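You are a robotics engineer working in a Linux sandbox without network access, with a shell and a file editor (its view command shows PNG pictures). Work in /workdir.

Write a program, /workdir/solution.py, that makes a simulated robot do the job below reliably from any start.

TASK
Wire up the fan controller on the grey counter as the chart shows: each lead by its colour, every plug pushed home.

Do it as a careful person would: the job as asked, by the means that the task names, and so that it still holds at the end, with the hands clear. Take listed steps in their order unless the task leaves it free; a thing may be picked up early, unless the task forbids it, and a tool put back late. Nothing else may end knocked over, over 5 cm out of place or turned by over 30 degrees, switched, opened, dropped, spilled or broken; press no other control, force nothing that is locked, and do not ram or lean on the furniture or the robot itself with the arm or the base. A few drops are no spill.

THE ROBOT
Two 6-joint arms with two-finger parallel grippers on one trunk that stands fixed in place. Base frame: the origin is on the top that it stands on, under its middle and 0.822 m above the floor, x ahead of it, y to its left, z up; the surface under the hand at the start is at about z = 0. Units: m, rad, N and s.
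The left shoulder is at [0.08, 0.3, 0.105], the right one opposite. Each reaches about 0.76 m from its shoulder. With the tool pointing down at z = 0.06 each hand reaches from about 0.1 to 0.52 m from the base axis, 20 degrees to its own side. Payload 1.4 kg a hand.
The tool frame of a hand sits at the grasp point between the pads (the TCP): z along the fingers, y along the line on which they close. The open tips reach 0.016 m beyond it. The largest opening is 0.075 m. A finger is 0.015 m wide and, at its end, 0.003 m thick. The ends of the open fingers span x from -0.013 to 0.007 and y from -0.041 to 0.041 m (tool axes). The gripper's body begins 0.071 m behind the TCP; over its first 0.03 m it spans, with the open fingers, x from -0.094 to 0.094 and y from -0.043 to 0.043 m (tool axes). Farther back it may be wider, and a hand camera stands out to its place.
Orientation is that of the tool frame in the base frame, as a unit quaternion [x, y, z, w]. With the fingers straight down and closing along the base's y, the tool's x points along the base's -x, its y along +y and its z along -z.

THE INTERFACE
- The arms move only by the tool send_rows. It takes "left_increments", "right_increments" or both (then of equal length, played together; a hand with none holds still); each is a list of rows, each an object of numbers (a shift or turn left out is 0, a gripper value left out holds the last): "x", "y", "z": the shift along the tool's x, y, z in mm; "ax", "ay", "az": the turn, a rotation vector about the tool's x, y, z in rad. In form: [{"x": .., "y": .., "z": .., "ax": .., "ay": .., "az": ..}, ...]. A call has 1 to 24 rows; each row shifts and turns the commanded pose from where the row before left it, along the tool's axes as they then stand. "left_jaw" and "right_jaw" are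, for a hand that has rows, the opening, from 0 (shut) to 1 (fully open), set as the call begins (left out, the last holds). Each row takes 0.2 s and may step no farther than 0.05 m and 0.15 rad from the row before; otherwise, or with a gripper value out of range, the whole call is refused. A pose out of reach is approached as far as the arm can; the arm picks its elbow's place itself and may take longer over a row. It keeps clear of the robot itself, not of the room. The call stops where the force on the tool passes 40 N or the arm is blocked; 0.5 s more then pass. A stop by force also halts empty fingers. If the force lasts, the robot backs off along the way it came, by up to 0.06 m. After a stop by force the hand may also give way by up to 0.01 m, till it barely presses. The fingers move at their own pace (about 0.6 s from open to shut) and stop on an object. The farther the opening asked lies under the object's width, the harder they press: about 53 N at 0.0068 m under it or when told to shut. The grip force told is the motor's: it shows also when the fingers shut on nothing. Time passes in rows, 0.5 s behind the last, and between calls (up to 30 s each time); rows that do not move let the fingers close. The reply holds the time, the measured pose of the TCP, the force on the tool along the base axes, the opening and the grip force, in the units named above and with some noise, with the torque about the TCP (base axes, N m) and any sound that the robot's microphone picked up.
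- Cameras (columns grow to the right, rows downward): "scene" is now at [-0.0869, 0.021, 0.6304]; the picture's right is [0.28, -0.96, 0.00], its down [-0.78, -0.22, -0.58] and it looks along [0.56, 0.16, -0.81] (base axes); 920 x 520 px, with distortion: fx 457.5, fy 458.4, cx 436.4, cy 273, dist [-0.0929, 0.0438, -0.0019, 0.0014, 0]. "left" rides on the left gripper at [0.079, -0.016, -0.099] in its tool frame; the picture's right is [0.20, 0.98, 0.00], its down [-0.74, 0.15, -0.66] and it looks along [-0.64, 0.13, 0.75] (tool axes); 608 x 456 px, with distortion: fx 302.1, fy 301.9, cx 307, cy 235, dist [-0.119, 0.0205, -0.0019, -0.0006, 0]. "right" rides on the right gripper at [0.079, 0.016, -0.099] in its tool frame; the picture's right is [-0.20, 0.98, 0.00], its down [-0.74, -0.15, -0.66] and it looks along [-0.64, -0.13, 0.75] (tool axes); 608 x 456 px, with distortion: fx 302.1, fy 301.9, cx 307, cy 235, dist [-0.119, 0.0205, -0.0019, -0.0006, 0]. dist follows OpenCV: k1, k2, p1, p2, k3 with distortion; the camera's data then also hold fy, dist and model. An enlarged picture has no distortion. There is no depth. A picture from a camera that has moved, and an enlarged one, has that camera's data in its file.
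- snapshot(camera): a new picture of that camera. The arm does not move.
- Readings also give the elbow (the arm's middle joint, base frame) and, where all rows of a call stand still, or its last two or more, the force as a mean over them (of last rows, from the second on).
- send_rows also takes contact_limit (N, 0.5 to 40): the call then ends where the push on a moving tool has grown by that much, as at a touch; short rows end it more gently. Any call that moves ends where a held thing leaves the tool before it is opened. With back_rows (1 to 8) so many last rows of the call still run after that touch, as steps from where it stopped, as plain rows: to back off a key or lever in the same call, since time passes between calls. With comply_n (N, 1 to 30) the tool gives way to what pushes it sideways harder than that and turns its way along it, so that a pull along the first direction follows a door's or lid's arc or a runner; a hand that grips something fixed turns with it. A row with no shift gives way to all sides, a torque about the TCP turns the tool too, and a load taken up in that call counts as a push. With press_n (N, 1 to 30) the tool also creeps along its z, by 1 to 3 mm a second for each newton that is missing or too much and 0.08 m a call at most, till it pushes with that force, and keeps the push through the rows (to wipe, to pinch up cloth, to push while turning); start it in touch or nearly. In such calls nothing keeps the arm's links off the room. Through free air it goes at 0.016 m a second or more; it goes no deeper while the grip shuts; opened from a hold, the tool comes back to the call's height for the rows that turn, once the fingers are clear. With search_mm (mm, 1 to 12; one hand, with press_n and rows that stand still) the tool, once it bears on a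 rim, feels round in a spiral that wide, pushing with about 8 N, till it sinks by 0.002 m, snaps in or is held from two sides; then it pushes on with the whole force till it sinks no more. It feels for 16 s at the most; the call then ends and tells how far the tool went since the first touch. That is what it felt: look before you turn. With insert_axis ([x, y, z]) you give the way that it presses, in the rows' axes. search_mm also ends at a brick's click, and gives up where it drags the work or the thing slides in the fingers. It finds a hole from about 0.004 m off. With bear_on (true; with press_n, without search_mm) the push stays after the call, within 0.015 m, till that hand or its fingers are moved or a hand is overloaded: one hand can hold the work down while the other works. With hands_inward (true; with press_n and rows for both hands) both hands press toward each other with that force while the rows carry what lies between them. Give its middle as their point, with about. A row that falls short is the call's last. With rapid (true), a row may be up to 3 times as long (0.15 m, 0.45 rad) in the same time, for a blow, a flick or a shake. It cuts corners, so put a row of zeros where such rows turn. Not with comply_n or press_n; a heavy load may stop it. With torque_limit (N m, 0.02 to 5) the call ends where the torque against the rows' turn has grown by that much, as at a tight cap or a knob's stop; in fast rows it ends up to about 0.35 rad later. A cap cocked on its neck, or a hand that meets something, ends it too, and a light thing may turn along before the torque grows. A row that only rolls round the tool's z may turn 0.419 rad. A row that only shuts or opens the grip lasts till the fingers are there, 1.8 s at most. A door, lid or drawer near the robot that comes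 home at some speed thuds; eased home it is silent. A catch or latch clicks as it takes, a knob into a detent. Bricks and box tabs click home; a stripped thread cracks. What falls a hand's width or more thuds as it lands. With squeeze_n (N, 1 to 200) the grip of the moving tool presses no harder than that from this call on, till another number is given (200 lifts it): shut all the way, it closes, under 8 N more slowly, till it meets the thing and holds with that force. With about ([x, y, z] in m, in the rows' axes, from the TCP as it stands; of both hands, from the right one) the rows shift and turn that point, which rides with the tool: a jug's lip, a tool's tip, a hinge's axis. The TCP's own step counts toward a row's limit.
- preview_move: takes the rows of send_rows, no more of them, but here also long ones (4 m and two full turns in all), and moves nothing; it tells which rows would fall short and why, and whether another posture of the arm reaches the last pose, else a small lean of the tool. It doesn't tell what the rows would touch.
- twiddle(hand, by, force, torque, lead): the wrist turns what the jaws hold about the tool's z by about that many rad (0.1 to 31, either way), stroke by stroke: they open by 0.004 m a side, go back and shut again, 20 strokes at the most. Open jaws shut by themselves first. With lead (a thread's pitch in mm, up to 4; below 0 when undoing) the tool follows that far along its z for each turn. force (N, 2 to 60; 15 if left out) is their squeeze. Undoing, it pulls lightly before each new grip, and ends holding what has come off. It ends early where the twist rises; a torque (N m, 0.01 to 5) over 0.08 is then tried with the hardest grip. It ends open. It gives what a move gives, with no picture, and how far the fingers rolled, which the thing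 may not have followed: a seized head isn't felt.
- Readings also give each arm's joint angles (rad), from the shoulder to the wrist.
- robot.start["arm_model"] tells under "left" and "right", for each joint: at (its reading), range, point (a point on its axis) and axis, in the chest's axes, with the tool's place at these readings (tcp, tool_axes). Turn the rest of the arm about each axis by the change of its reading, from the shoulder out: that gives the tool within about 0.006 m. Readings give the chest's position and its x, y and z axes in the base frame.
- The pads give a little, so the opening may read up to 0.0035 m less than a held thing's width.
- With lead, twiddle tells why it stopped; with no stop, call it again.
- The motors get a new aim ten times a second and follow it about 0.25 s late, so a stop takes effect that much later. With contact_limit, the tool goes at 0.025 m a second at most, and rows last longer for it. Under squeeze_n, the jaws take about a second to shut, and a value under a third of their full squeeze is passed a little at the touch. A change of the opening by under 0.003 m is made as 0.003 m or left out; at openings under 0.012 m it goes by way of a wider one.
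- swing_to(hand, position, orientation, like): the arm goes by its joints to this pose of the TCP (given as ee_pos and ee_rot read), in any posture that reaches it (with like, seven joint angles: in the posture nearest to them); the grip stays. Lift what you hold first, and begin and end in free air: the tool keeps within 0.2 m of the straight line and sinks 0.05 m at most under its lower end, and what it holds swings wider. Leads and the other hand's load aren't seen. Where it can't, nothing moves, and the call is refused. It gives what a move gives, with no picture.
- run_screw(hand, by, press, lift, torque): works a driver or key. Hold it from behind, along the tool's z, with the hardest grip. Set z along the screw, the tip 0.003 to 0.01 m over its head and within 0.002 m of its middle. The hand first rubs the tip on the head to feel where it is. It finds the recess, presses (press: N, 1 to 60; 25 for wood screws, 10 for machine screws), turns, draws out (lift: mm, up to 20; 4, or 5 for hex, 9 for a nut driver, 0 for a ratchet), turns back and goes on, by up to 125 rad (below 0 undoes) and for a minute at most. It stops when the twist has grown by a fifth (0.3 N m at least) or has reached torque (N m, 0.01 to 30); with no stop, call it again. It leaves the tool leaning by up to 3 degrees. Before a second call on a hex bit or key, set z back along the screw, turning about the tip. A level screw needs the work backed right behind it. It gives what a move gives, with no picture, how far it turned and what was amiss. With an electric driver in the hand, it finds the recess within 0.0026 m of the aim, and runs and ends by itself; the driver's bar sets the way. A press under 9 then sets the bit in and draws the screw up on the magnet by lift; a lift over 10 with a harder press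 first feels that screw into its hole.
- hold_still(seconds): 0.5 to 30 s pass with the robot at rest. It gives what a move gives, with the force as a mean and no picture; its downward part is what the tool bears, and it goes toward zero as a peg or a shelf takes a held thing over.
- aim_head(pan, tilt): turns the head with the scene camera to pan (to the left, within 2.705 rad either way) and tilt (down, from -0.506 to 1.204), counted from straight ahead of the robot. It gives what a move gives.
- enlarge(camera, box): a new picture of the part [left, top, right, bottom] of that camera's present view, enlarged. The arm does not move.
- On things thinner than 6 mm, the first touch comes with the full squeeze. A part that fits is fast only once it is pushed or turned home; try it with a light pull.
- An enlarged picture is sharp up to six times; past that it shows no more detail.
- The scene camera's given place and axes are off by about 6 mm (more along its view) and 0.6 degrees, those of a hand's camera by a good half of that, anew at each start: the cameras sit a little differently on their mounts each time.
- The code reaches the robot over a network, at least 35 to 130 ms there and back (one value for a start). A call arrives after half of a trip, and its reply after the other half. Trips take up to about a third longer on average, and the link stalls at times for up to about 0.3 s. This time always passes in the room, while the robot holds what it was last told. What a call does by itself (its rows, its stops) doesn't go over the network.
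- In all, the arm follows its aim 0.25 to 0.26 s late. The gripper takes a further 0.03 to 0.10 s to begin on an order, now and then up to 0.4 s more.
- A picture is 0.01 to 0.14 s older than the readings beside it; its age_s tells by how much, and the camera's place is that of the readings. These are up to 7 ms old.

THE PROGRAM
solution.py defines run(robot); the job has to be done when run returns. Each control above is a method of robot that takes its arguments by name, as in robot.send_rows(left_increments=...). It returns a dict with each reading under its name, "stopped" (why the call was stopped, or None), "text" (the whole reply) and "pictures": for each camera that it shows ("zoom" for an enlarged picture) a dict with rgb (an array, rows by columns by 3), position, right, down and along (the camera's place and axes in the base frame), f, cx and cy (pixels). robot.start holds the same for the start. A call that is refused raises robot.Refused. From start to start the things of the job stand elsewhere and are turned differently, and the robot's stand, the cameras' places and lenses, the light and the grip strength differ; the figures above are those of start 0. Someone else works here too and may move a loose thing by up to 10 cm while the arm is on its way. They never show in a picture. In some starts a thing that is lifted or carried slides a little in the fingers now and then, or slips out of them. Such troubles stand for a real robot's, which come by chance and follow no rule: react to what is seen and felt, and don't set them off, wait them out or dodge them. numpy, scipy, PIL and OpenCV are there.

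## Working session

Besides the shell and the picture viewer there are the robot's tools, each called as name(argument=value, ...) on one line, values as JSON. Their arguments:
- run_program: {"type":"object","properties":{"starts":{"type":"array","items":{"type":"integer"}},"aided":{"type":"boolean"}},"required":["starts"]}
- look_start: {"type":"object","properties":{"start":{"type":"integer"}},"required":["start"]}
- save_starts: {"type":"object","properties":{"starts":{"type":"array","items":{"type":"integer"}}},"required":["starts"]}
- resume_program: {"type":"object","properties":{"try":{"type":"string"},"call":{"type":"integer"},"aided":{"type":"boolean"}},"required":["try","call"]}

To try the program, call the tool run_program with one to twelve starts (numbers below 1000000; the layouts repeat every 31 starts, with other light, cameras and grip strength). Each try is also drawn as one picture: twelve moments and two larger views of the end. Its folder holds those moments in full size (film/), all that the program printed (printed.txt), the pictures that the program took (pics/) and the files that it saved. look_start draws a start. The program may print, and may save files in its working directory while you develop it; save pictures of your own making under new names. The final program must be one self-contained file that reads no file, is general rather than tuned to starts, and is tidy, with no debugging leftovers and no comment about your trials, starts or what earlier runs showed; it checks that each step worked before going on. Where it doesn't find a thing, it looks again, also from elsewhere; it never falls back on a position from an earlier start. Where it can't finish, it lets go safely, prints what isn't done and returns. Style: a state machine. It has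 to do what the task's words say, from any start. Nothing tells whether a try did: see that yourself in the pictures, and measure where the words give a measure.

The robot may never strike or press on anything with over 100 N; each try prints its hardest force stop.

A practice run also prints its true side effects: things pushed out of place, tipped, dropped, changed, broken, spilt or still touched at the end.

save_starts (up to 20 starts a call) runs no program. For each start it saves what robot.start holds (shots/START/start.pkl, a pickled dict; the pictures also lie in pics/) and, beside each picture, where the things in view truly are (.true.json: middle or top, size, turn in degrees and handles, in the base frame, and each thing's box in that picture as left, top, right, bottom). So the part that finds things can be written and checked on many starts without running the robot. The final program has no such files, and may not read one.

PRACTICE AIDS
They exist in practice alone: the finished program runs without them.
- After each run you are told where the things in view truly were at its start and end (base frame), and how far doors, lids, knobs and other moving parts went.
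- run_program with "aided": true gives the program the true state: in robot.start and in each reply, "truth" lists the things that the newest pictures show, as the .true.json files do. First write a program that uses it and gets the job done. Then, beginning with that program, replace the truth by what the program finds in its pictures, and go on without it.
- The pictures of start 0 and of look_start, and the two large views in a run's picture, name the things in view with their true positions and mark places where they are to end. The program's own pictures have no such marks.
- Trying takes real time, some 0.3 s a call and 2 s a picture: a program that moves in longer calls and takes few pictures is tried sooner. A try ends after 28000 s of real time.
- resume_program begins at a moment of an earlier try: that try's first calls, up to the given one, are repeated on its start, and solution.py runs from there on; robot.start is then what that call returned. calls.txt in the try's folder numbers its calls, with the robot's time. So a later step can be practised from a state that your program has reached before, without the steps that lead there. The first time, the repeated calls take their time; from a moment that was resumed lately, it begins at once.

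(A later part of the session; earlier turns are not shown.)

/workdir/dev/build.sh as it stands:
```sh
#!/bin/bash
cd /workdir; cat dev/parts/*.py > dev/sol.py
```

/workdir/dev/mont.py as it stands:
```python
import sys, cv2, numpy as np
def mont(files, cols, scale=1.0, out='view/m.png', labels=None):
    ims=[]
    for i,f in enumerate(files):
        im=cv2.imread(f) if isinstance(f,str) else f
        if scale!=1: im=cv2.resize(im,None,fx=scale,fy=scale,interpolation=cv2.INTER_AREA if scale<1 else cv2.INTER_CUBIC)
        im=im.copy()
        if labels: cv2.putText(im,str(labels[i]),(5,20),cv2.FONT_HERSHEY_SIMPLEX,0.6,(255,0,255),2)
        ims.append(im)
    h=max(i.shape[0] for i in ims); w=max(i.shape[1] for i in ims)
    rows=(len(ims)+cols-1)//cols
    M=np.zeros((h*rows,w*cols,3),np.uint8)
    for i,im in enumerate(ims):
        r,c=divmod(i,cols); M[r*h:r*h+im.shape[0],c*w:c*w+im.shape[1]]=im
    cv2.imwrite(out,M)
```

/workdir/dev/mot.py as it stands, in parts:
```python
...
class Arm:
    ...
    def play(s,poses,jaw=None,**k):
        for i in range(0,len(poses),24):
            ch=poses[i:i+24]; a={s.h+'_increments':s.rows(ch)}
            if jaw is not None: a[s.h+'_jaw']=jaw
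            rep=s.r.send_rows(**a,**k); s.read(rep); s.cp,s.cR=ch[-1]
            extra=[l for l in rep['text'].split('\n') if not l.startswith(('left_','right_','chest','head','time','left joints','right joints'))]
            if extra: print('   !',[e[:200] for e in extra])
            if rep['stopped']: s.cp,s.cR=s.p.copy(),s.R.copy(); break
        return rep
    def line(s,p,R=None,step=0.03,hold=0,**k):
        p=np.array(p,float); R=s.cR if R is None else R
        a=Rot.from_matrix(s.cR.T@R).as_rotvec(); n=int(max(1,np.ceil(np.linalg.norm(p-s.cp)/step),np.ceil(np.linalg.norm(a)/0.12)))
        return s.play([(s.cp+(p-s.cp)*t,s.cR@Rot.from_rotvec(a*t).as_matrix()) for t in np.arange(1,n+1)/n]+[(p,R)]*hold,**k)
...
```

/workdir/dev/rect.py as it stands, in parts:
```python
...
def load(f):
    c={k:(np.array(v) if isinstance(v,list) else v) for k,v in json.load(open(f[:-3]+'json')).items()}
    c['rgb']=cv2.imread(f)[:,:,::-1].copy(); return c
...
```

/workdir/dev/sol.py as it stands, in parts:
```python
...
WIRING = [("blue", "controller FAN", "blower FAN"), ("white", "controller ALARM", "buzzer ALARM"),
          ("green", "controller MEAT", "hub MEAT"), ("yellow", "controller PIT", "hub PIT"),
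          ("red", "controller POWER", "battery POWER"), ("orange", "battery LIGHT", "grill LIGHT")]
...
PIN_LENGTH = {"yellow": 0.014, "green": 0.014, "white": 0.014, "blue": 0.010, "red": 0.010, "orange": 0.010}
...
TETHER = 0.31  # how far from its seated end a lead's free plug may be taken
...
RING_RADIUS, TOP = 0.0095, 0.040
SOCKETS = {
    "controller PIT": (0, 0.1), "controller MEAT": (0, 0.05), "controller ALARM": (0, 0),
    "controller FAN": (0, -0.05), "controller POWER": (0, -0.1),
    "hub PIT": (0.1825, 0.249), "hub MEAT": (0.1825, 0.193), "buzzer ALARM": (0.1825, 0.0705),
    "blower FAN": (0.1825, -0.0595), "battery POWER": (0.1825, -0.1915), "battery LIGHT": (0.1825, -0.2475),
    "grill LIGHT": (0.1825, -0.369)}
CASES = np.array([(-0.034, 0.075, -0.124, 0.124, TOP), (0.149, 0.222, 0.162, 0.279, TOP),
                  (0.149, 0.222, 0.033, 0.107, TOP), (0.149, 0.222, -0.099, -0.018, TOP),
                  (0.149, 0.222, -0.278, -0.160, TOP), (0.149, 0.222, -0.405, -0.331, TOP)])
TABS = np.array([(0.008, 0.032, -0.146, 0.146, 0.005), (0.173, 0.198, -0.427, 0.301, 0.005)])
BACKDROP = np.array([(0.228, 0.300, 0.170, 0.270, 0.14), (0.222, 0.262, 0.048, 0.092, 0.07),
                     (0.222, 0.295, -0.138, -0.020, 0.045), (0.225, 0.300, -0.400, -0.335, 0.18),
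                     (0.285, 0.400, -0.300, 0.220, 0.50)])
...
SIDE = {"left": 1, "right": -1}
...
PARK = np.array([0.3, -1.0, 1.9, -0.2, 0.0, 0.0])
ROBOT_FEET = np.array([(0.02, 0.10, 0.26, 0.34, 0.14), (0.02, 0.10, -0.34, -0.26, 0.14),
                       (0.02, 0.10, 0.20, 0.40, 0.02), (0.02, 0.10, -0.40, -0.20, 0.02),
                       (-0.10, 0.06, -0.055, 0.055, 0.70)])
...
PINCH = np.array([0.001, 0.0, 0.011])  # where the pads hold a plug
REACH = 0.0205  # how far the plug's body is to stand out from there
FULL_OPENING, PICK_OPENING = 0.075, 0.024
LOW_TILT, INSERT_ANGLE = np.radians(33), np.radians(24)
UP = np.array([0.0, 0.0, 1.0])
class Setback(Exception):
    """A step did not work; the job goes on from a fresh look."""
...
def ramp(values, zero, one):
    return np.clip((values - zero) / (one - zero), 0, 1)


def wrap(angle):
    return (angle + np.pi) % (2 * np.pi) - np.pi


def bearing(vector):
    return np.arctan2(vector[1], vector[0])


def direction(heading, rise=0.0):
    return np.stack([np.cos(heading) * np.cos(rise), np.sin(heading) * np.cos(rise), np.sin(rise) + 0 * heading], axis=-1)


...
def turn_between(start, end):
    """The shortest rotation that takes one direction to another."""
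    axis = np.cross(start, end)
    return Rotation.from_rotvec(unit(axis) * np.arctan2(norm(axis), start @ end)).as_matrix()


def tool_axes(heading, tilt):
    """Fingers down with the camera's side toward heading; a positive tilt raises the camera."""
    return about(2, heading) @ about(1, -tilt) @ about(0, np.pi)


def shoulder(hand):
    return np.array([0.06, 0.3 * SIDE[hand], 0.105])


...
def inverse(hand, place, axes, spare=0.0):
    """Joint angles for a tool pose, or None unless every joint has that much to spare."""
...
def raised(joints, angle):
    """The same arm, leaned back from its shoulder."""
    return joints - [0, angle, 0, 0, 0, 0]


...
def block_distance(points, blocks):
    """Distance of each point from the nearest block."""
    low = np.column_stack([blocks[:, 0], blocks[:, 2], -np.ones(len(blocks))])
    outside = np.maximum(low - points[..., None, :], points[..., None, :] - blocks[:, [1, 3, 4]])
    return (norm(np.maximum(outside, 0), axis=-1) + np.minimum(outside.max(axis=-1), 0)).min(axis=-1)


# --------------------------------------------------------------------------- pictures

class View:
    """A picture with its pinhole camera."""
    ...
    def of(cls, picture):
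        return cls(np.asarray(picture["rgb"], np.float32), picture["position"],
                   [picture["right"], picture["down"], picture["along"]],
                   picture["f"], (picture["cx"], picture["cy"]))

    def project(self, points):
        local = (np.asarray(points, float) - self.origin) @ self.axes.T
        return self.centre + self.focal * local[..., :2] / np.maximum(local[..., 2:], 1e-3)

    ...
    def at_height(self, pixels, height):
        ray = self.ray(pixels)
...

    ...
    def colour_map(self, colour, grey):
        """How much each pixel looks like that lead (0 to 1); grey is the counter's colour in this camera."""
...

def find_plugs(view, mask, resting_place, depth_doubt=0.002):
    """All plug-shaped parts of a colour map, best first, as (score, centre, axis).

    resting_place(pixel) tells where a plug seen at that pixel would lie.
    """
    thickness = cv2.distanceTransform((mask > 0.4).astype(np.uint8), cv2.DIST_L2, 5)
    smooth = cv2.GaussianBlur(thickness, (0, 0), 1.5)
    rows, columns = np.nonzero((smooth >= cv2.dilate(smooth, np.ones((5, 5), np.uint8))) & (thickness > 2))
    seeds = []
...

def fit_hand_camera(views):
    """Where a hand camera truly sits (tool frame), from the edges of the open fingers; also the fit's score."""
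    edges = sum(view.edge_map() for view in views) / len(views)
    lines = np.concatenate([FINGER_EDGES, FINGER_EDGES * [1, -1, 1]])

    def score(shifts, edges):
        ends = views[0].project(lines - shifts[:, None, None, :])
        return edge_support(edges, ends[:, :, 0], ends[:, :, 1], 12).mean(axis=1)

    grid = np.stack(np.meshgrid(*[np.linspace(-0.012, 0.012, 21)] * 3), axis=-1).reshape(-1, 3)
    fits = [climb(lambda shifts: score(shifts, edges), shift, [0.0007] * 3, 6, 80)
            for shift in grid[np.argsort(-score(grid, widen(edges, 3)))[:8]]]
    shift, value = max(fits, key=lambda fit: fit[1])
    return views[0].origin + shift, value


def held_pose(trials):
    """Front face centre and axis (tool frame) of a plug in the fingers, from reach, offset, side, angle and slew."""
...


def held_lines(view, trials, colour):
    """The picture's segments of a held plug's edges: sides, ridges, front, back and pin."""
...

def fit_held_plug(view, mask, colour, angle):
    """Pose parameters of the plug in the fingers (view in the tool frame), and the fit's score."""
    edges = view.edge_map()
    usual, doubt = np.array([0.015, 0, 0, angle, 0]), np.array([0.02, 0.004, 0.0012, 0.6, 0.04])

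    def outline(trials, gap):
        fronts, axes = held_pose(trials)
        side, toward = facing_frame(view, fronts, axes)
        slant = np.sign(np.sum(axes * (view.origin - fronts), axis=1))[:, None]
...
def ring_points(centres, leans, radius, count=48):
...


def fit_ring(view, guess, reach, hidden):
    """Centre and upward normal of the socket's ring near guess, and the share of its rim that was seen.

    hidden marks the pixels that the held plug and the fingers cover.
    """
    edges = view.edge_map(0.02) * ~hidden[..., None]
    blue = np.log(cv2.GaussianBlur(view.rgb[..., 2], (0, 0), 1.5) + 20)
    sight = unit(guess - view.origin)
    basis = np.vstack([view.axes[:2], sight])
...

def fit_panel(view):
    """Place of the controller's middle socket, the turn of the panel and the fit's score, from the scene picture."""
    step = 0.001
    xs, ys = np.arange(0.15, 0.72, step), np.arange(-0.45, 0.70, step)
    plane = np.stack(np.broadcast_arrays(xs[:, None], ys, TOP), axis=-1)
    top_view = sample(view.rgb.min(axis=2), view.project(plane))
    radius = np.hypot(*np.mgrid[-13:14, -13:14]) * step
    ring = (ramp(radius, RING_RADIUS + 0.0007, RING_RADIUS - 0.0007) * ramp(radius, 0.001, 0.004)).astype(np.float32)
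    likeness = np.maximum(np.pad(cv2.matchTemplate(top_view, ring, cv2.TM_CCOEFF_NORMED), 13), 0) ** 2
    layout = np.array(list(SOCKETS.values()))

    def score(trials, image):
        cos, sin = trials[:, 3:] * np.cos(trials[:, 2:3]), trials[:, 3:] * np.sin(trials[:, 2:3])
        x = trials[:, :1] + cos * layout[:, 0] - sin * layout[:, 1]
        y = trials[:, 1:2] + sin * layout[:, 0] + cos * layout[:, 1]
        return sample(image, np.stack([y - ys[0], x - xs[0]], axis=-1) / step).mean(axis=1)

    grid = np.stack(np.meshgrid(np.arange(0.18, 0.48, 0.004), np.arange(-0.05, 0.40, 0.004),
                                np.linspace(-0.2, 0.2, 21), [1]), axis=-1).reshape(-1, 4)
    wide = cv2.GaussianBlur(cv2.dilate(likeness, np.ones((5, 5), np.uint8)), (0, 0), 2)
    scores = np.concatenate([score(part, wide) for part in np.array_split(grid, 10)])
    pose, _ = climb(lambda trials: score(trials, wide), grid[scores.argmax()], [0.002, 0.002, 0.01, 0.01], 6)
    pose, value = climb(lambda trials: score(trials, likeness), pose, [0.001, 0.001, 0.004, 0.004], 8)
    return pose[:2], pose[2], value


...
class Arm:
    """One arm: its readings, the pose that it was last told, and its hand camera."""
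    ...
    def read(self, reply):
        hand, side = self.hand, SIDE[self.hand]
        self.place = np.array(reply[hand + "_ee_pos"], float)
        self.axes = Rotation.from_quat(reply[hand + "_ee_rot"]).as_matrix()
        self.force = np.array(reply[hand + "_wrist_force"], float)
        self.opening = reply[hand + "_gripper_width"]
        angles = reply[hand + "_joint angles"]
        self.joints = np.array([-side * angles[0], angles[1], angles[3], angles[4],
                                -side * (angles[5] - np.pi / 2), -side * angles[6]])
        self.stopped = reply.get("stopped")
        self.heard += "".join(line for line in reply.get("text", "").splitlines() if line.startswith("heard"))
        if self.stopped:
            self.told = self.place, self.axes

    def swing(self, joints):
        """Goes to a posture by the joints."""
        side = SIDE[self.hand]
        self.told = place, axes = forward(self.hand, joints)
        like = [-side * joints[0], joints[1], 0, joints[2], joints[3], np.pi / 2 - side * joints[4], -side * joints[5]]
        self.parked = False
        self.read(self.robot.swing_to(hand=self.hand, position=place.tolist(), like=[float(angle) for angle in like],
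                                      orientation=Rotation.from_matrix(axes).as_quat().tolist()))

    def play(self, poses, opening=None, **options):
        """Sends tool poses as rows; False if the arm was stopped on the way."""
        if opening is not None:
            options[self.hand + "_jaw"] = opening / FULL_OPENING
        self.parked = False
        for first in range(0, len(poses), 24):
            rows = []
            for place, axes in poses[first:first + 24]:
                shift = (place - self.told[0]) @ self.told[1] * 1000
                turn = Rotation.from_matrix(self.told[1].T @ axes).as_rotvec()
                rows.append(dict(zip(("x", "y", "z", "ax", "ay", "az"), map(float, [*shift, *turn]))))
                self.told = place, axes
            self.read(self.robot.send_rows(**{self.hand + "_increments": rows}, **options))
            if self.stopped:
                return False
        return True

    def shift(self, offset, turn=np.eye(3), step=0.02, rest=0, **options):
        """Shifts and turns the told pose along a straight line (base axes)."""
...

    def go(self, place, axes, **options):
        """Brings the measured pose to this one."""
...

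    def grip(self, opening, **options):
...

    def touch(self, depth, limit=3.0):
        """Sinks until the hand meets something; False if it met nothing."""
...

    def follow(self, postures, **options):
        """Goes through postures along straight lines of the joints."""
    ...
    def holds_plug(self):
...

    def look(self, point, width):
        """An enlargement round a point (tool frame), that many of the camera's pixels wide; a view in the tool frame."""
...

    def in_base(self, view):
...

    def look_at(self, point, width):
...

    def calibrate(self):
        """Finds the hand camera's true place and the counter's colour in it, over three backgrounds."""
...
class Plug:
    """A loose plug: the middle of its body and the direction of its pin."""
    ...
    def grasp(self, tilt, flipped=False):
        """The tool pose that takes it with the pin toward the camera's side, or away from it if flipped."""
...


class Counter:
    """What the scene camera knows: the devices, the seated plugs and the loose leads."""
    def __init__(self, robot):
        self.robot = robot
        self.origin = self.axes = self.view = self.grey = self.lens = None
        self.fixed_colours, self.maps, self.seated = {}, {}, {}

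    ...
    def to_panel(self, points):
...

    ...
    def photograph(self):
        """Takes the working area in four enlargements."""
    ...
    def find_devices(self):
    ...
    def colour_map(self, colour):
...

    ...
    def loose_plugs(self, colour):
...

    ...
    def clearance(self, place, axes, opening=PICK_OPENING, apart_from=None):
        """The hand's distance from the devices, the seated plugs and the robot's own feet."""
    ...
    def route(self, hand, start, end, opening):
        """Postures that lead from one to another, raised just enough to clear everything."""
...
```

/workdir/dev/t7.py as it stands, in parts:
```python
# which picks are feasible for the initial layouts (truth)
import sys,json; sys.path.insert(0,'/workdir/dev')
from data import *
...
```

```bash
cd /workdir; cat > dev/parts/50_job.py <<'E'


# --------------------------------------------------------------------------- the job

@dataclass
class Held:
    """A plug in the fingers (tool frame)."""
    pose: np.ndarray
    score: float

    def __post_init__(self):
        (self.front,), (self.axis,) = held_pose(self.pose[None])
        self.angle = self.pose[3]


class Job:
    """The state machine: each state is a method that returns the next one."""

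    def __init__(self, robot):
        self.robot = robot
        self.arms = {hand: Arm(robot, hand) for hand in SIDE}
        self.counter = Counter(robot)
        self.attempts = dict.fromkeys(SOCKETS, 0)
        self.colour = self.socket = self.other_end = None
        self.arm = self.plug = self.held = self.tilt = self.flipped = self.after_pick = self.up = None

    def run(self):
        state = self.prepare
        while state:
            try:
                state = state()
            except (Setback, self.robot.Refused) as trouble:
                print(f"{self.colour} lead, {self.socket}: {trouble}")
                state = self.recover

    # ---- moving about

    def travel(self, arm, place, axes, opening=None):
        goal = inverse(arm.hand, place, axes)
        if goal is None:
            raise Setback("the place is out of reach")
        if arm.parked:
            arm.swing(raised(goal, 0.6))
        start = inverse(arm.hand, *arm.told)
        postures = self.counter.route(arm.hand, arm.joints if start is None else start, goal, PICK_OPENING)
        if not arm.follow(postures, opening=opening):
            raise Setback("the arm was stopped on its way")

    def park(self, arm):
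        if not arm.parked:
            arm.swing(raised(arm.joints, 0.5))
            arm.swing(PARK)
            arm.parked = True

    # ---- planning

    def can_take(self, hand, plug, tilt, flipped=False):
        place, axes = plug.grasp(tilt, flipped)
        return (inverse(hand, place, axes, 0.08) is not None and inverse(hand, place + 0.05 * UP, axes, 0.05) is not None
                and self.counter.clearance(place, axes) > min(0.01, plug.centre[2]) - 0.005 * (plug.centre[2] > TOP) - 0.003)

    def insertion_heading(self, hand):
        """The best heading for this arm at the present socket, or None if it cannot work there."""
        socket, options = self.counter.socket(self.socket), []
        for turn in (0, 0.2, -0.2, 0.4, -0.4):
            heading = bearing(shoulder(hand) - socket) + turn
            axes = tool_axes(heading, -INSERT_ANGLE)
            place = socket + REACH * UP - axes @ PINCH
            if all(inverse(hand, place + rise * UP, axes, 0.1) is not None for rise in (0, 0.04)):
                room = self.counter.clearance(place + 0.01 * UP, axes)
                options.append((min(room, 0.02) - 0.005 * abs(turn), heading))
        return max(options)[1] if options else None

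    def inserting_hands(self):
        """The hands that may seat a plug in the present socket; behind the controller only the outer one."""
        hands = [hand for hand in SIDE if self.insertion_heading(hand) is not None]
        x, y = SOCKETS[self.socket]
        outer = "right" if any(SOCKETS[name][1] > y and SOCKETS[name][0] == x for name in self.counter.seated) else "left"
        return [outer] if x > 0 and outer in hands else hands

    def spots(self):
        """Places on the open counter that the present lead can reach, and a measure of the clutter there."""
        counter = self.counter
        grid = np.stack(np.meshgrid(np.arange(0.10, 0.50, 0.025), np.arange(-0.35, 0.58, 0.025), [0.006]), axis=-1)
        grid = grid.reshape(-1, 3)
        blocks = np.vstack([CASES, TABS, BACKDROP])
        free = (block_distance(counter.to_panel(grid), blocks) > 0.035) & (block_distance(grid, ROBOT_FEET) > 0.04)
        if self.other_end in counter.seated:
            free &= norm(grid - counter.socket(self.other_end), axis=1) < TETHER - 0.04
        return grid[free], counter.clutter([colour for colour in PIN_LENGTH if colour != self.colour])

    def resting_pose(self, plug, suits):
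        """The nearest place and direction for a plug to lie that suits; None if there is none."""
        spots, clutter = self.spots()
        options = []
        for heading in np.radians(np.arange(0, 360, 15)):
            axis = direction(heading)
            crowding = np.max([ramp(clutter(spots + along * axis), 0.02, 0.008) for along in (0.02, 0, -0.02, -0.04)], axis=0)
            costs = norm(spots - plug.centre, axis=1) + 0.06 * abs(wrap(heading - plug.heading)) + 0.15 * crowding
            options += [(cost, Plug(spot, axis)) for cost, spot in zip(costs, spots)]
        options.sort(key=lambda option: option[0])
        return next(((cost, option) for cost, option in options if suits(option)), None)

    def plans(self, plug, hands):
        """Ways to get this plug into one of these hands, as (cost, hand, tilt, flipped, next state, resting pose)."""
        def ready(option, hand, play):
            return all(self.can_take(hand, Plug(option.centre, direction(option.heading + turn)), LOW_TILT)
                       for turn in (0, play, -play))

        direct = [(0, hand, LOW_TILT, False, self.stand, None) for hand in hands if self.can_take(hand, plug, LOW_TILT)]
        if direct:
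            return direct
        found = []
        for hand, flipped in product(SIDE, (False, True)):
            tilt = next((tilt for tilt in np.radians([15, 0, -15, -30]) if self.can_take(hand, plug, tilt, flipped)), None)
            if tilt is None:
                continue
            if hand in hands and not flipped:
                effort, state = 0.1, self.flatten
                choice = self.resting_pose(plug, lambda option: ready(option, hand, 0.05))
            else:
                effort, state = 0.5, self.lay_down
                choice = self.resting_pose(plug, lambda option: self.can_take(hand, option, tilt, flipped)
                                           and any(ready(option, other, 0.3) for other in hands))
            if choice:
                found.append((effort + choice[0], hand, tilt, flipped, state, choice[1]))
        return found

    # ---- states

    def prepare(self):
        for arm in self.arms.values():
            arm.calibrate()
            self.park(arm)
        for pan, tilt in ((0.28, 0.98), (0.2, 0.9), (0.36, 1.04)):
            self.counter.aim(pan, tilt)
            if self.counter.find_devices():
                return self.survey
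        print("Not done: the controller and its devices were not found.")
        return None

    def survey(self):
        """Chooses the next empty socket, finds a plug for it and decides how to take it."""
        empty = [(colour, socket, other) for colour, *ends in WIRING for socket, other in (ends, ends[::-1])
                 if socket not in self.counter.seated and self.attempts[socket] < 4]
        if not empty:
            return self.finish
        self.colour, self.socket, self.other_end = empty[0]
        self.attempts[self.socket] += 1
        for arm in self.arms.values():
            self.park(arm)
        self.counter.photograph()
        plugs = self.counter.loose_plugs(self.colour)
        plugs = [plug for plug in plugs[:1 if self.other_end in self.counter.seated else 2] if plug.score > 0.65]
        hands = self.inserting_hands()
        options = [(*plan, plug) for plug in plugs for plan in self.plans(plug, hands)]
        if not options:
            raise Setback("no plug lies where a hand can take it")
        _, hand, self.tilt, self.flipped, self.after_pick, self.target, self.plug = min(
            options, key=lambda option: option[0] - option[-1].score)
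        self.arm = self.arms[hand]
        return self.pick

    def sight_plug(self, expected, width, tolerance, depth_doubt):
        """The loose plug near the expected one, as the hand camera sees it."""
        view = self.arm.look_at(expected.centre, width)
        found = find_plugs(view, view.colour_map(self.colour, self.arm.grey),
                           lambda pixel: view.at_height(pixel, expected.centre[2]), depth_doubt)
        near = [Plug(centre, axis, score) for score, centre, axis in found
                if score > 0.65 and norm(centre - expected.centre) < tolerance]
        return min(near, default=None, key=lambda plug: norm(plug.centre - expected.centre) - 0.1 * plug.score)

    def pick(self):
        arm, plug = self.arm, self.plug
        plug = Plug(plug.centre + arm.ground * UP, direction(plug.heading))
        place, axes = plug.grasp(self.tilt, self.flipped)
        self.travel(arm, place + 0.05 * UP, axes, PICK_OPENING)
        for height, width, tolerance in ((0.022, 380, 0.12), (0.008, 220, 0.02)):
            seen = self.sight_plug(plug, width, tolerance, 0.006)
            if seen is None or not self.can_take(arm.hand, seen, self.tilt, self.flipped) and tolerance > 0.1 and \
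                    norm(seen.centre - plug.centre) > 0.03:
                raise Setback("the plug is not where it was")
            plug = Plug(seen.centre, direction(seen.heading))
            place, axes = plug.grasp(self.tilt, self.flipped)
            arm.shift((place - arm.place) * [1, 1, 0], axes @ arm.axes.T)
            arm.go(place + height * UP, axes, step=0.01)
        arm.touch(0.022)
        arm.shift(0.001 * UP)
        arm.grip(0, squeeze_n=200)
        if not arm.holds_plug():
            raise Setback("the fingers missed the plug")
        arm.shift(0.05 * UP, step=0.01)
        if not self.flipped:
            self.measure(np.pi / 2 - self.tilt)
        return self.after_pick

    def measure(self, angle):
        """Fits the held plug in a close picture."""
        arm = self.arm
        view = arm.look(PINCH + 0.016 * np.array([np.sin(angle), 0, np.cos(angle)]), 160)
        self.held = Held(*fit_held_plug(view, view.colour_map(self.colour, arm.grey), self.colour, angle))
        if not arm.holds_plug() or self.held.score < 0.55:
            raise Setback("the plug is not properly in the fingers")

    def lay_down(self):
        """Puts the plug where the inserting hand can take it."""
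        arm = self.arm
        place, axes = self.target.grasp(self.tilt, self.flipped)
        self.travel(arm, place + 0.04 * UP, axes)
        arm.shift(-0.018 * UP)
        arm.touch(0.04)
        arm.grip(PICK_OPENING)
        arm.shift(0.05 * UP, step=0.01)
        return self.survey

    def flatten(self):
        """Presses the plug flat on the counter with the hand tilted, so that it turns in a light grip."""
        arm = self.arm
        place, axes = self.target.grasp(LOW_TILT)
        self.travel(arm, place + 0.05 * UP, axes)
        arm.shift(-0.02 * UP)
        arm.touch(0.045, 2)
        arm.grip(0, squeeze_n=2)
        arm.touch(0.025, 5)
        arm.grip(0, squeeze_n=200)
        arm.shift(0.05 * UP, step=0.01)
        self.measure(np.pi / 2 - LOW_TILT)
        return self.stand

    def stand(self):
        """Stands the plug on its pin and leans the hand over, so that the plug turns along the fingers."""
        arm, socket = self.arm, self.counter.socket(self.socket)
        spots, clutter = self.spots()
        costs = norm(spots - arm.place, axis=1) + norm(spots - socket, axis=1) + 0.4 * ramp(clutter(spots), 0.03, 0.012)
        for _ in range(3):
            tip = self.held.front + PIN_LENGTH[self.colour] * self.held.axis
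            for spot in spots[np.argsort(costs)]:
                heading = bearing(shoulder(arm.hand) - spot)
                axes = tool_axes(heading, -min(self.held.angle - 0.03, np.radians(55)))
                place = spot * [1, 1, 0] - axes @ tip
                path = [place + 0.04 * UP, place, place + 0.03 * direction(heading)]
                if all(inverse(arm.hand, point, axes, 0.1) is not None and self.counter.clearance(point, axes) > 0.02
                       for point in path):
                    break
            else:
                raise Setback("there is no room to stand the plug up")
            self.travel(arm, place + 0.025 * UP, axes)
            arm.touch(0.05, 2.5)
            arm.grip(0, squeeze_n=2)
            lean = self.held.angle - INSERT_ANGLE
            across = 0.03 * lean / 0.5 * direction(heading)
            start, axes = arm.told
            arm.play([(start + across * part - min(0.012, 0.002 + 0.036 * part) * UP, axes) for part in np.arange(1, 7) / 6])
            arm.grip(0, squeeze_n=200)
            arm.shift(0.045 * UP, step=0.01)
            self.measure(INSERT_ANGLE + 0.1)
            if self.held.angle < np.radians(34):
                return self.aim
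        raise Setback("the plug does not turn in the fingers")

    def sight_socket(self, guess, reach, width):
        """Fits the held plug and the socket's ring in one picture; returns the ring's centre and normal."""
        arm = self.arm
        view = arm.look(self.held.front + 0.003 * self.held.axis, width)
        held = Held(*fit_held_plug(view, view.colour_map(self.colour, arm.grey), self.colour, self.held.angle))
        if held.score > 0.75:
            self.held = held
        hidden = np.zeros(view.rgb.shape[:2], np.uint8)
        outline = np.concatenate([np.concatenate(ends, axis=1)[0] for ends in held_lines(view, self.held.pose[None], self.colour)[:4]])
        cv2.fillConvexPoly(hidden, cv2.convexHull(outline.astype(np.int32)), 1)
        centre, normal, score = fit_ring(arm.in_base(view), guess, reach, cv2.dilate(hidden, np.ones((7, 7))) > 0)
        if score < 0.4 or not arm.holds_plug():
            raise Setback("the socket is not seen under the plug")
        return centre, normal

    def tip(self):
        return self.arm.place + self.arm.axes @ (self.held.front + PIN_LENGTH[self.colour] * self.held.axis)

    def aim(self):
        """Brings the pin, upright, just over the hole."""
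        arm, ring = self.arm, self.counter.socket(self.socket)
        axes = tool_axes(self.insertion_heading(arm.hand), -self.held.angle)
        tip = self.held.front + PIN_LENGTH[self.colour] * self.held.axis
        self.travel(arm, ring + 0.035 * UP - axes @ tip, axes)
        arm.shift(-0.015 * UP)
        for reach, width, height in ((0.022, 300, 0.007), (0.006, 170, 0.003), (0.004, 170, 0.003), (0.004, 170, 0.003)):
            ring, self.up = self.sight_socket(ring, reach, width)
            turn = turn_between(arm.axes @ self.held.axis, -self.up)
            miss = ring + height * self.up - self.tip()
            if height < 0.005 and norm(np.cross(miss, self.up)) < 0.0005 and np.trace(turn) > 1 + 2 * np.cos(0.035):
                break
            arm.shift(miss + (np.eye(3) - turn) @ (self.tip() - arm.place), turn, step=0.005)
        self.ring = ring
        return self.push

    def push(self):
        """Pushes the plug home."""
        arm = self.arm
        arm.heard = ""
        arm.touch(0.012, 5)
        self.ring, _ = self.sight_socket(self.ring, 0.004, 170)
        for _ in range(14):
            arm.shift(-0.0025 * UP)
            if "snap" in arm.heard and arm.force[2] > 12 or arm.force[2] > 28:
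                break
        self.ring, _ = self.sight_socket(self.ring, 0.004, 170)
        gap = (arm.place + arm.axes @ self.held.front - self.ring) @ self.up
        if gap > 0.002:
            arm.shift(0.03 * UP)
            self.attempts[self.socket] += 1
            if self.attempts[self.socket] > 4:
                raise Setback("the plug does not go in")
            return self.aim
        self.counter.seated[self.socket] = self.colour
        return self.release

    def release(self):
        arm = self.arm
        for _ in range(8):
            if arm.force[2] < 4:
                break
            arm.shift(np.clip(arm.force / 6000, -0.003, 0.003))
        arm.grip(PICK_OPENING)
        arm.shift(-0.08 * arm.axes[:, 2], step=0.01, contact_limit=5)
        return self.survey

    def recover(self):
        arm = self.arm
        if arm and not arm.parked:
            arm.grip(PICK_OPENING, squeeze_n=200)
            arm.shift(0.04 * UP, step=0.01)
        return self.survey

    def finish(self):
        for arm in self.arms.values():
            self.park(arm)
        missing = [socket for socket in SOCKETS if socket not in self.counter.seated]
        print("Not done: no plug is home in " + ", ".join(missing) if missing else "All twelve plugs are home.")
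        return None


def run(robot):
    Job(robot).run()
E
cat > dev/dbg.py <<'E'
"""dev-only tracing: wraps sol's functions, writes log.txt and overlay jpgs into the run folder."""
import sys,os,pickle,functools,traceback; sys.path.insert(0,'/workdir/dev')
import numpy as np, cv2, sol
from sol import *
np.set_printoptions(precision=1,suppress=True,linewidth=200)
class G: n=0; calls=0; t=0; job=None; log=None; truth=None; state=''; shots=True; stop=None
def L(*a): print('%4d %5.0f'%(G.calls,G.t),*a,file=G.log,flush=True)
def mm(v): return np.round(np.asarray(v)*1000,1)
def bgr(V): return np.ascontiguousarray(np.clip(V.rgb,0,255)[:,:,::-1].astype(np.uint8))
def save(im,tag):
    G.n+=1; os.makedirs('dbg',exist_ok=True); cv2.imwrite('dbg/%04d_%s.jpg'%(G.calls,tag),im,[1,88])
def ln(im,a,b,c=(255,0,255)): cv2.line(im,tuple((a*16).astype(int)),tuple((b*16).astype(int)),c,1,cv2.LINE_AA,4)
class Proxy:
    def __init__(s,r): s._r=r; s.start=r.start; s.Refused=r.Refused
    def __getattr__(s,k):
        f=getattr(s._r,k)
        def g(**a):
            rep=f(**a); G.calls+=1; G.t=rep.get('time',G.t)
            if 'truth' in rep: G.truth=rep['truth']
            if k in('send_rows','swing_to'):
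                h=a.get('hand') or ('left' if 'left_increments' in a else 'right')
                ex=[l[:110] for l in rep['text'].split('\n') if not l.startswith(('left_','right_','chest','head pan','time','left joints','right joints'))]
                o={x:(round(v,3) if isinstance(v,float) else v) for x,v in a.items() if not x.endswith('ments') and x not in('hand','position','orientation','like')}
                L('     .',k[:5],h[0],len(a.get(h+'_increments',[])),o or '','p',mm(rep[h+'_ee_pos']),'F',np.array(rep[h+'_wrist_force']),'w',mm(rep[h+'_gripper_width']),ex or '')
            return rep
        return g
def hook(obj,name,after):
    f=getattr(obj,name)
    @functools.wraps(f)
    def g(*a,**k):
        r=f(*a,**k); after(r,*a,**k); return r
    setattr(obj,name,g)
def a_find(r,view,mask,*a,**k):
    im=bgr(view)
    for sc,p,ax in r[:6]:
        u=view.project([p,p+ax*0.03]).astype(int); cv2.arrowedLine(im,tuple(u[0]),tuple(u[1]),(255,0,255),1,tipLength=0.2); cv2.putText(im,'%.2f'%sc,tuple(u[1]),0,0.6,(255,0,255),2)
    L('  plugs',G.job.colour,[(round(float(sc),2),mm(p).round().tolist(),int(np.degrees(bearing(ax))),int(np.degrees(np.arcsin(ax[2])))) for sc,p,ax in r[:3]])
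    save(im,'scene' if im.shape[1]>1000 else 'find')
def a_held(r,view,mask,colour,angle,*a,**k):
    p,s=r[:2]; im=bgr(view); fr,ax=held_pose(p[None])
    for A,B in held_lines(view,p[None],colour):
        for a,b in zip(A[0],B[0]): ln(im,a,b)
    cv2.circle(im,tuple(view.project(fr[0]+ax[0]*PIN_LENGTH[colour]).astype(int)),2,(0,255,0),-1)
    L('  held %.2f'%s,mm(p[:3]),np.degrees(p[3:])); G.im=im; G.imcall=G.calls; save(im,'held')
def a_ring(r,view,guess,*a,**k):
    c,n,s=r[:3]; im=G.im if G.imcall==G.calls else bgr(view); j=G.job
    for u in view.project(ring_points(c[None],n[None,:2]/n[2],RING_RADIUS))[0]: cv2.circle(im,tuple((u*16).astype(int)),14,(0,0,255),-1,cv2.LINE_AA,4)
    L('  ring %.2f'%s,'at',mm(c),'-guess',mm(c-guess),'-tip',mm(c-j.tip()),'n',np.degrees(n[:2]),'plug',np.degrees(-(j.arm.axes@j.held.axis)[:2])); save(im,'held')
def a_cal(r,views): L('  camera',mm(r[0]),round(r[1],2))
def a_panel(r,view): L('  panel',mm(r[0]),np.degrees(r[1]).round(1),round(r[2],2))
hook(sol,'find_plugs',a_find); hook(sol,'fit_held_plug',a_held); hook(sol,'fit_ring',a_ring); hook(sol,'fit_hand_camera',a_cal); hook(sol,'fit_panel',a_panel)
class Stop(Exception): pass
def state(name):
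    f=getattr(Job,name)
    @functools.wraps(f)
    def g(s):
        G.job=s; G.state=name
        if name=='survey' and s.counter.origin is not None:
            os.makedirs('st',exist_ok=True); c=s.counter
            pickle.dump(dict(calls=G.calls,arms={h:{k:v for k,v in vars(a).items() if k!='robot'} for h,a in s.arms.items()},counter={k:v for k,v in vars(c).items() if k not in('robot','view','maps','fixed_colours')},
                 fixed={k:(np.packbits(v),v.shape) for k,v in c.fixed_colours.items()},job={k:v for k,v in vars(s).items() if isinstance(v,(dict,list,int,float,str,set)) and k!='arms'}),open('st/%d.pkl'%G.calls,'wb'))
            if G.stop and G.stop(s): raise Stop()
        L('==',name,s.colour,s.socket,s.arm.hand if s.arm else '',*(['tilt %d flip %d'%(np.degrees(s.tilt),s.flipped),s.after_pick.__name__,(mm(s.target.centre),int(np.degrees(s.target.heading))) if s.target else ''] if name=='pick' else []))
        try: r=f(s)
        except Exception as e:
            L('!!',type(e).__name__,e); raise
        finally:
            if G.shots and name in G.shots: save(bgr(View.of(s.robot.snapshot(camera='scene')['pictures']['scene'])),'after_'+name)
        return r
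    setattr(Job,name,g)
for n in 'prepare survey pick lay_down flatten stand aim push release recover finish inspect nudge reseat search'.split():
    if hasattr(Job,n): state(n)
def main(robot,shots=(),stop=None,resume=None):
    G.log=open('log.txt','w'); G.shots=shots; G.stop=stop; job=Job.__new__(Job); robot=Proxy(robot)
    if resume:
        d=pickle.load(open(resume,'rb')); G.calls=d['calls']; robot.start=dict(robot.start); robot.start['pictures']=pickle.load(open('/workdir/shots/0/start.pkl','rb'))['pictures']
    job.__init__(robot); G.job=job
    if resume:
        for h,a in job.arms.items(): vars(a).update(d['arms'][h])
        vars(job.counter).update(d['counter']); vars(job).update(d['job']); job.counter.fixed_colours={k:np.unpackbits(v)[:s[0]*s[1]].reshape(s)>0 for k,(v,s) in d['fixed'].items()}
        job.prepare=job.survey
    try: job.run()
    except Stop: print('dev stop')
    except Exception: print(traceback.format_exc()[-1200:])
    print('calls',G.calls,'time',G.t)
E
cat > dev/w.py <<'E'
import sys,glob,os; sys.path.insert(0,'/workdir/dev')
from mont import *
# usage: w.py run cols width [pattern|a-b ...]   (dbg pictures)
run=sys.argv[1]; run=sorted(glob.glob('/workdir/runs/*' if run=='-' else '/workdir/runs/'+run+'*'))[-1]
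fs=sorted(glob.glob(run+'/dbg/*.jpg')); pats=[s for s in sys.argv[4:] if not s[0].isdigit()]; rng=[[int(x) for x in (s+'-'+s).split('-')[:2]] for s in sys.argv[4:] if s[0].isdigit()]
fs=[f for f in fs if (not pats or any(p in os.path.basename(f) for p in pats)) and (not rng or any(a<=int(os.path.basename(f)[:4])<=b for a,b in rng))]
W=int(sys.argv[3]); ims=[cv2.imread(f) for f in fs]; ims=[cv2.resize(i,(W,int(W*i.shape[0]/i.shape[1])),interpolation=cv2.INTER_AREA) for i in ims]
mont(ims,int(sys.argv[2]),1,os.environ.get('O','/workdir/view/m0.png'),[os.path.basename(f)[:-4] for f in fs]); print(run,len(fs))
E
dev/build.sh; cat > solution.py <<'E'
import sys; sys.path.insert(0,'/workdir/dev')
import dbg
def run(robot): dbg.main(robot,shots=('pick','flatten','stand','aim','release'),stop=lambda j:len(j.counter.seated)>=2 or sum(j.attempts.values())>=4)
E
python -c "import sys; sys.path.insert(0,'dev'); import dbg"
```

```text
(no output)
```

run_program(starts=[0])

```text
start 0: the program ran to its end; ended at 283 s after 227 calls; force stops 0; side effects: none; picture: runs/017_start0/film.png
truly, at the start (base frame, m): yellow lead middle [0.345, 0.491, 0.002]; yellow plug middle [0.366, 0.359, 0.006], turned -162.0 degrees; yellow plug middle [0.408, 0.373, 0.006], turned 18.0 degrees; green lead middle [0.235, -0.189, 0.002]; green plug middle [0.204, -0.059, 0.006], turned -176.0 degrees; green plug middle [0.248, -0.056, 0.006], turned 4.0 degrees; white lead middle [0.417, -0.247, 0.002]; white plug middle [0.403, -0.115, 0.006], turned 176.0 degrees; white plug middle [0.447, -0.118, 0.006], turned -4.0 degrees; blue lead middle [0.207, 0.465, 0.002]; blue plug middle [0.186, 0.335, 0.006], turned -180.0 degrees; blue plug middle [0.23, 0.336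, 0.006], turned -180.0 degrees; red lead middle [0.262, 0.169, 0.002]; red plug middle [0.234, 0.041, 0.006], turned 178.0 degrees; red plug middle [0.278, 0.039, 0.006], turned 143.0 degrees; orange lead middle [0.355, -0.226, 0.002]
truly, at the end (base frame, m): yellow lead middle [0.345, 0.491, 0.002]; yellow plug middle [0.366, 0.359, 0.006], turned -161.0 degrees; yellow plug middle [0.408, 0.373, 0.006], turned 18.0 degrees; green lead middle [0.235, -0.189, 0.002]; green plug middle [0.204, -0.059, 0.006], turned -176.0 degrees; green plug middle [0.248, -0.056, 0.006], turned 3.0 degrees; white lead middle [0.417, -0.247, 0.002]; white plug middle [0.403, -0.115, 0.006], turned 176.0 degrees; white plug middle [0.447, -0.118, 0.006], turned -4.0 degrees; blue lead middle [0.335, -0.015, 0.043]; blue plug middle [0.206, 0.041, 0.006], turned -164.0 degrees; red lead middle [0.262, 0.169, 0.002]; red plug middle [0.234, 0.041, 0.006], turned 177.0 degrees; red plug middle [0.278, 0.039, 0.006], turned 177.0 degrees; orange lead middle [0.355, -0.226, 0.002]; orange plug middle [0.326, -0.098, 0.006], turned 3.0 degrees
blue lead, controller FAN: the plug does not turn in the fingers
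blue lead, blower FAN: the plug does not turn in the fingers
blue lead, blower FAN: the plug does not turn in the fingers
dev stop
calls 227 time 283.3
```

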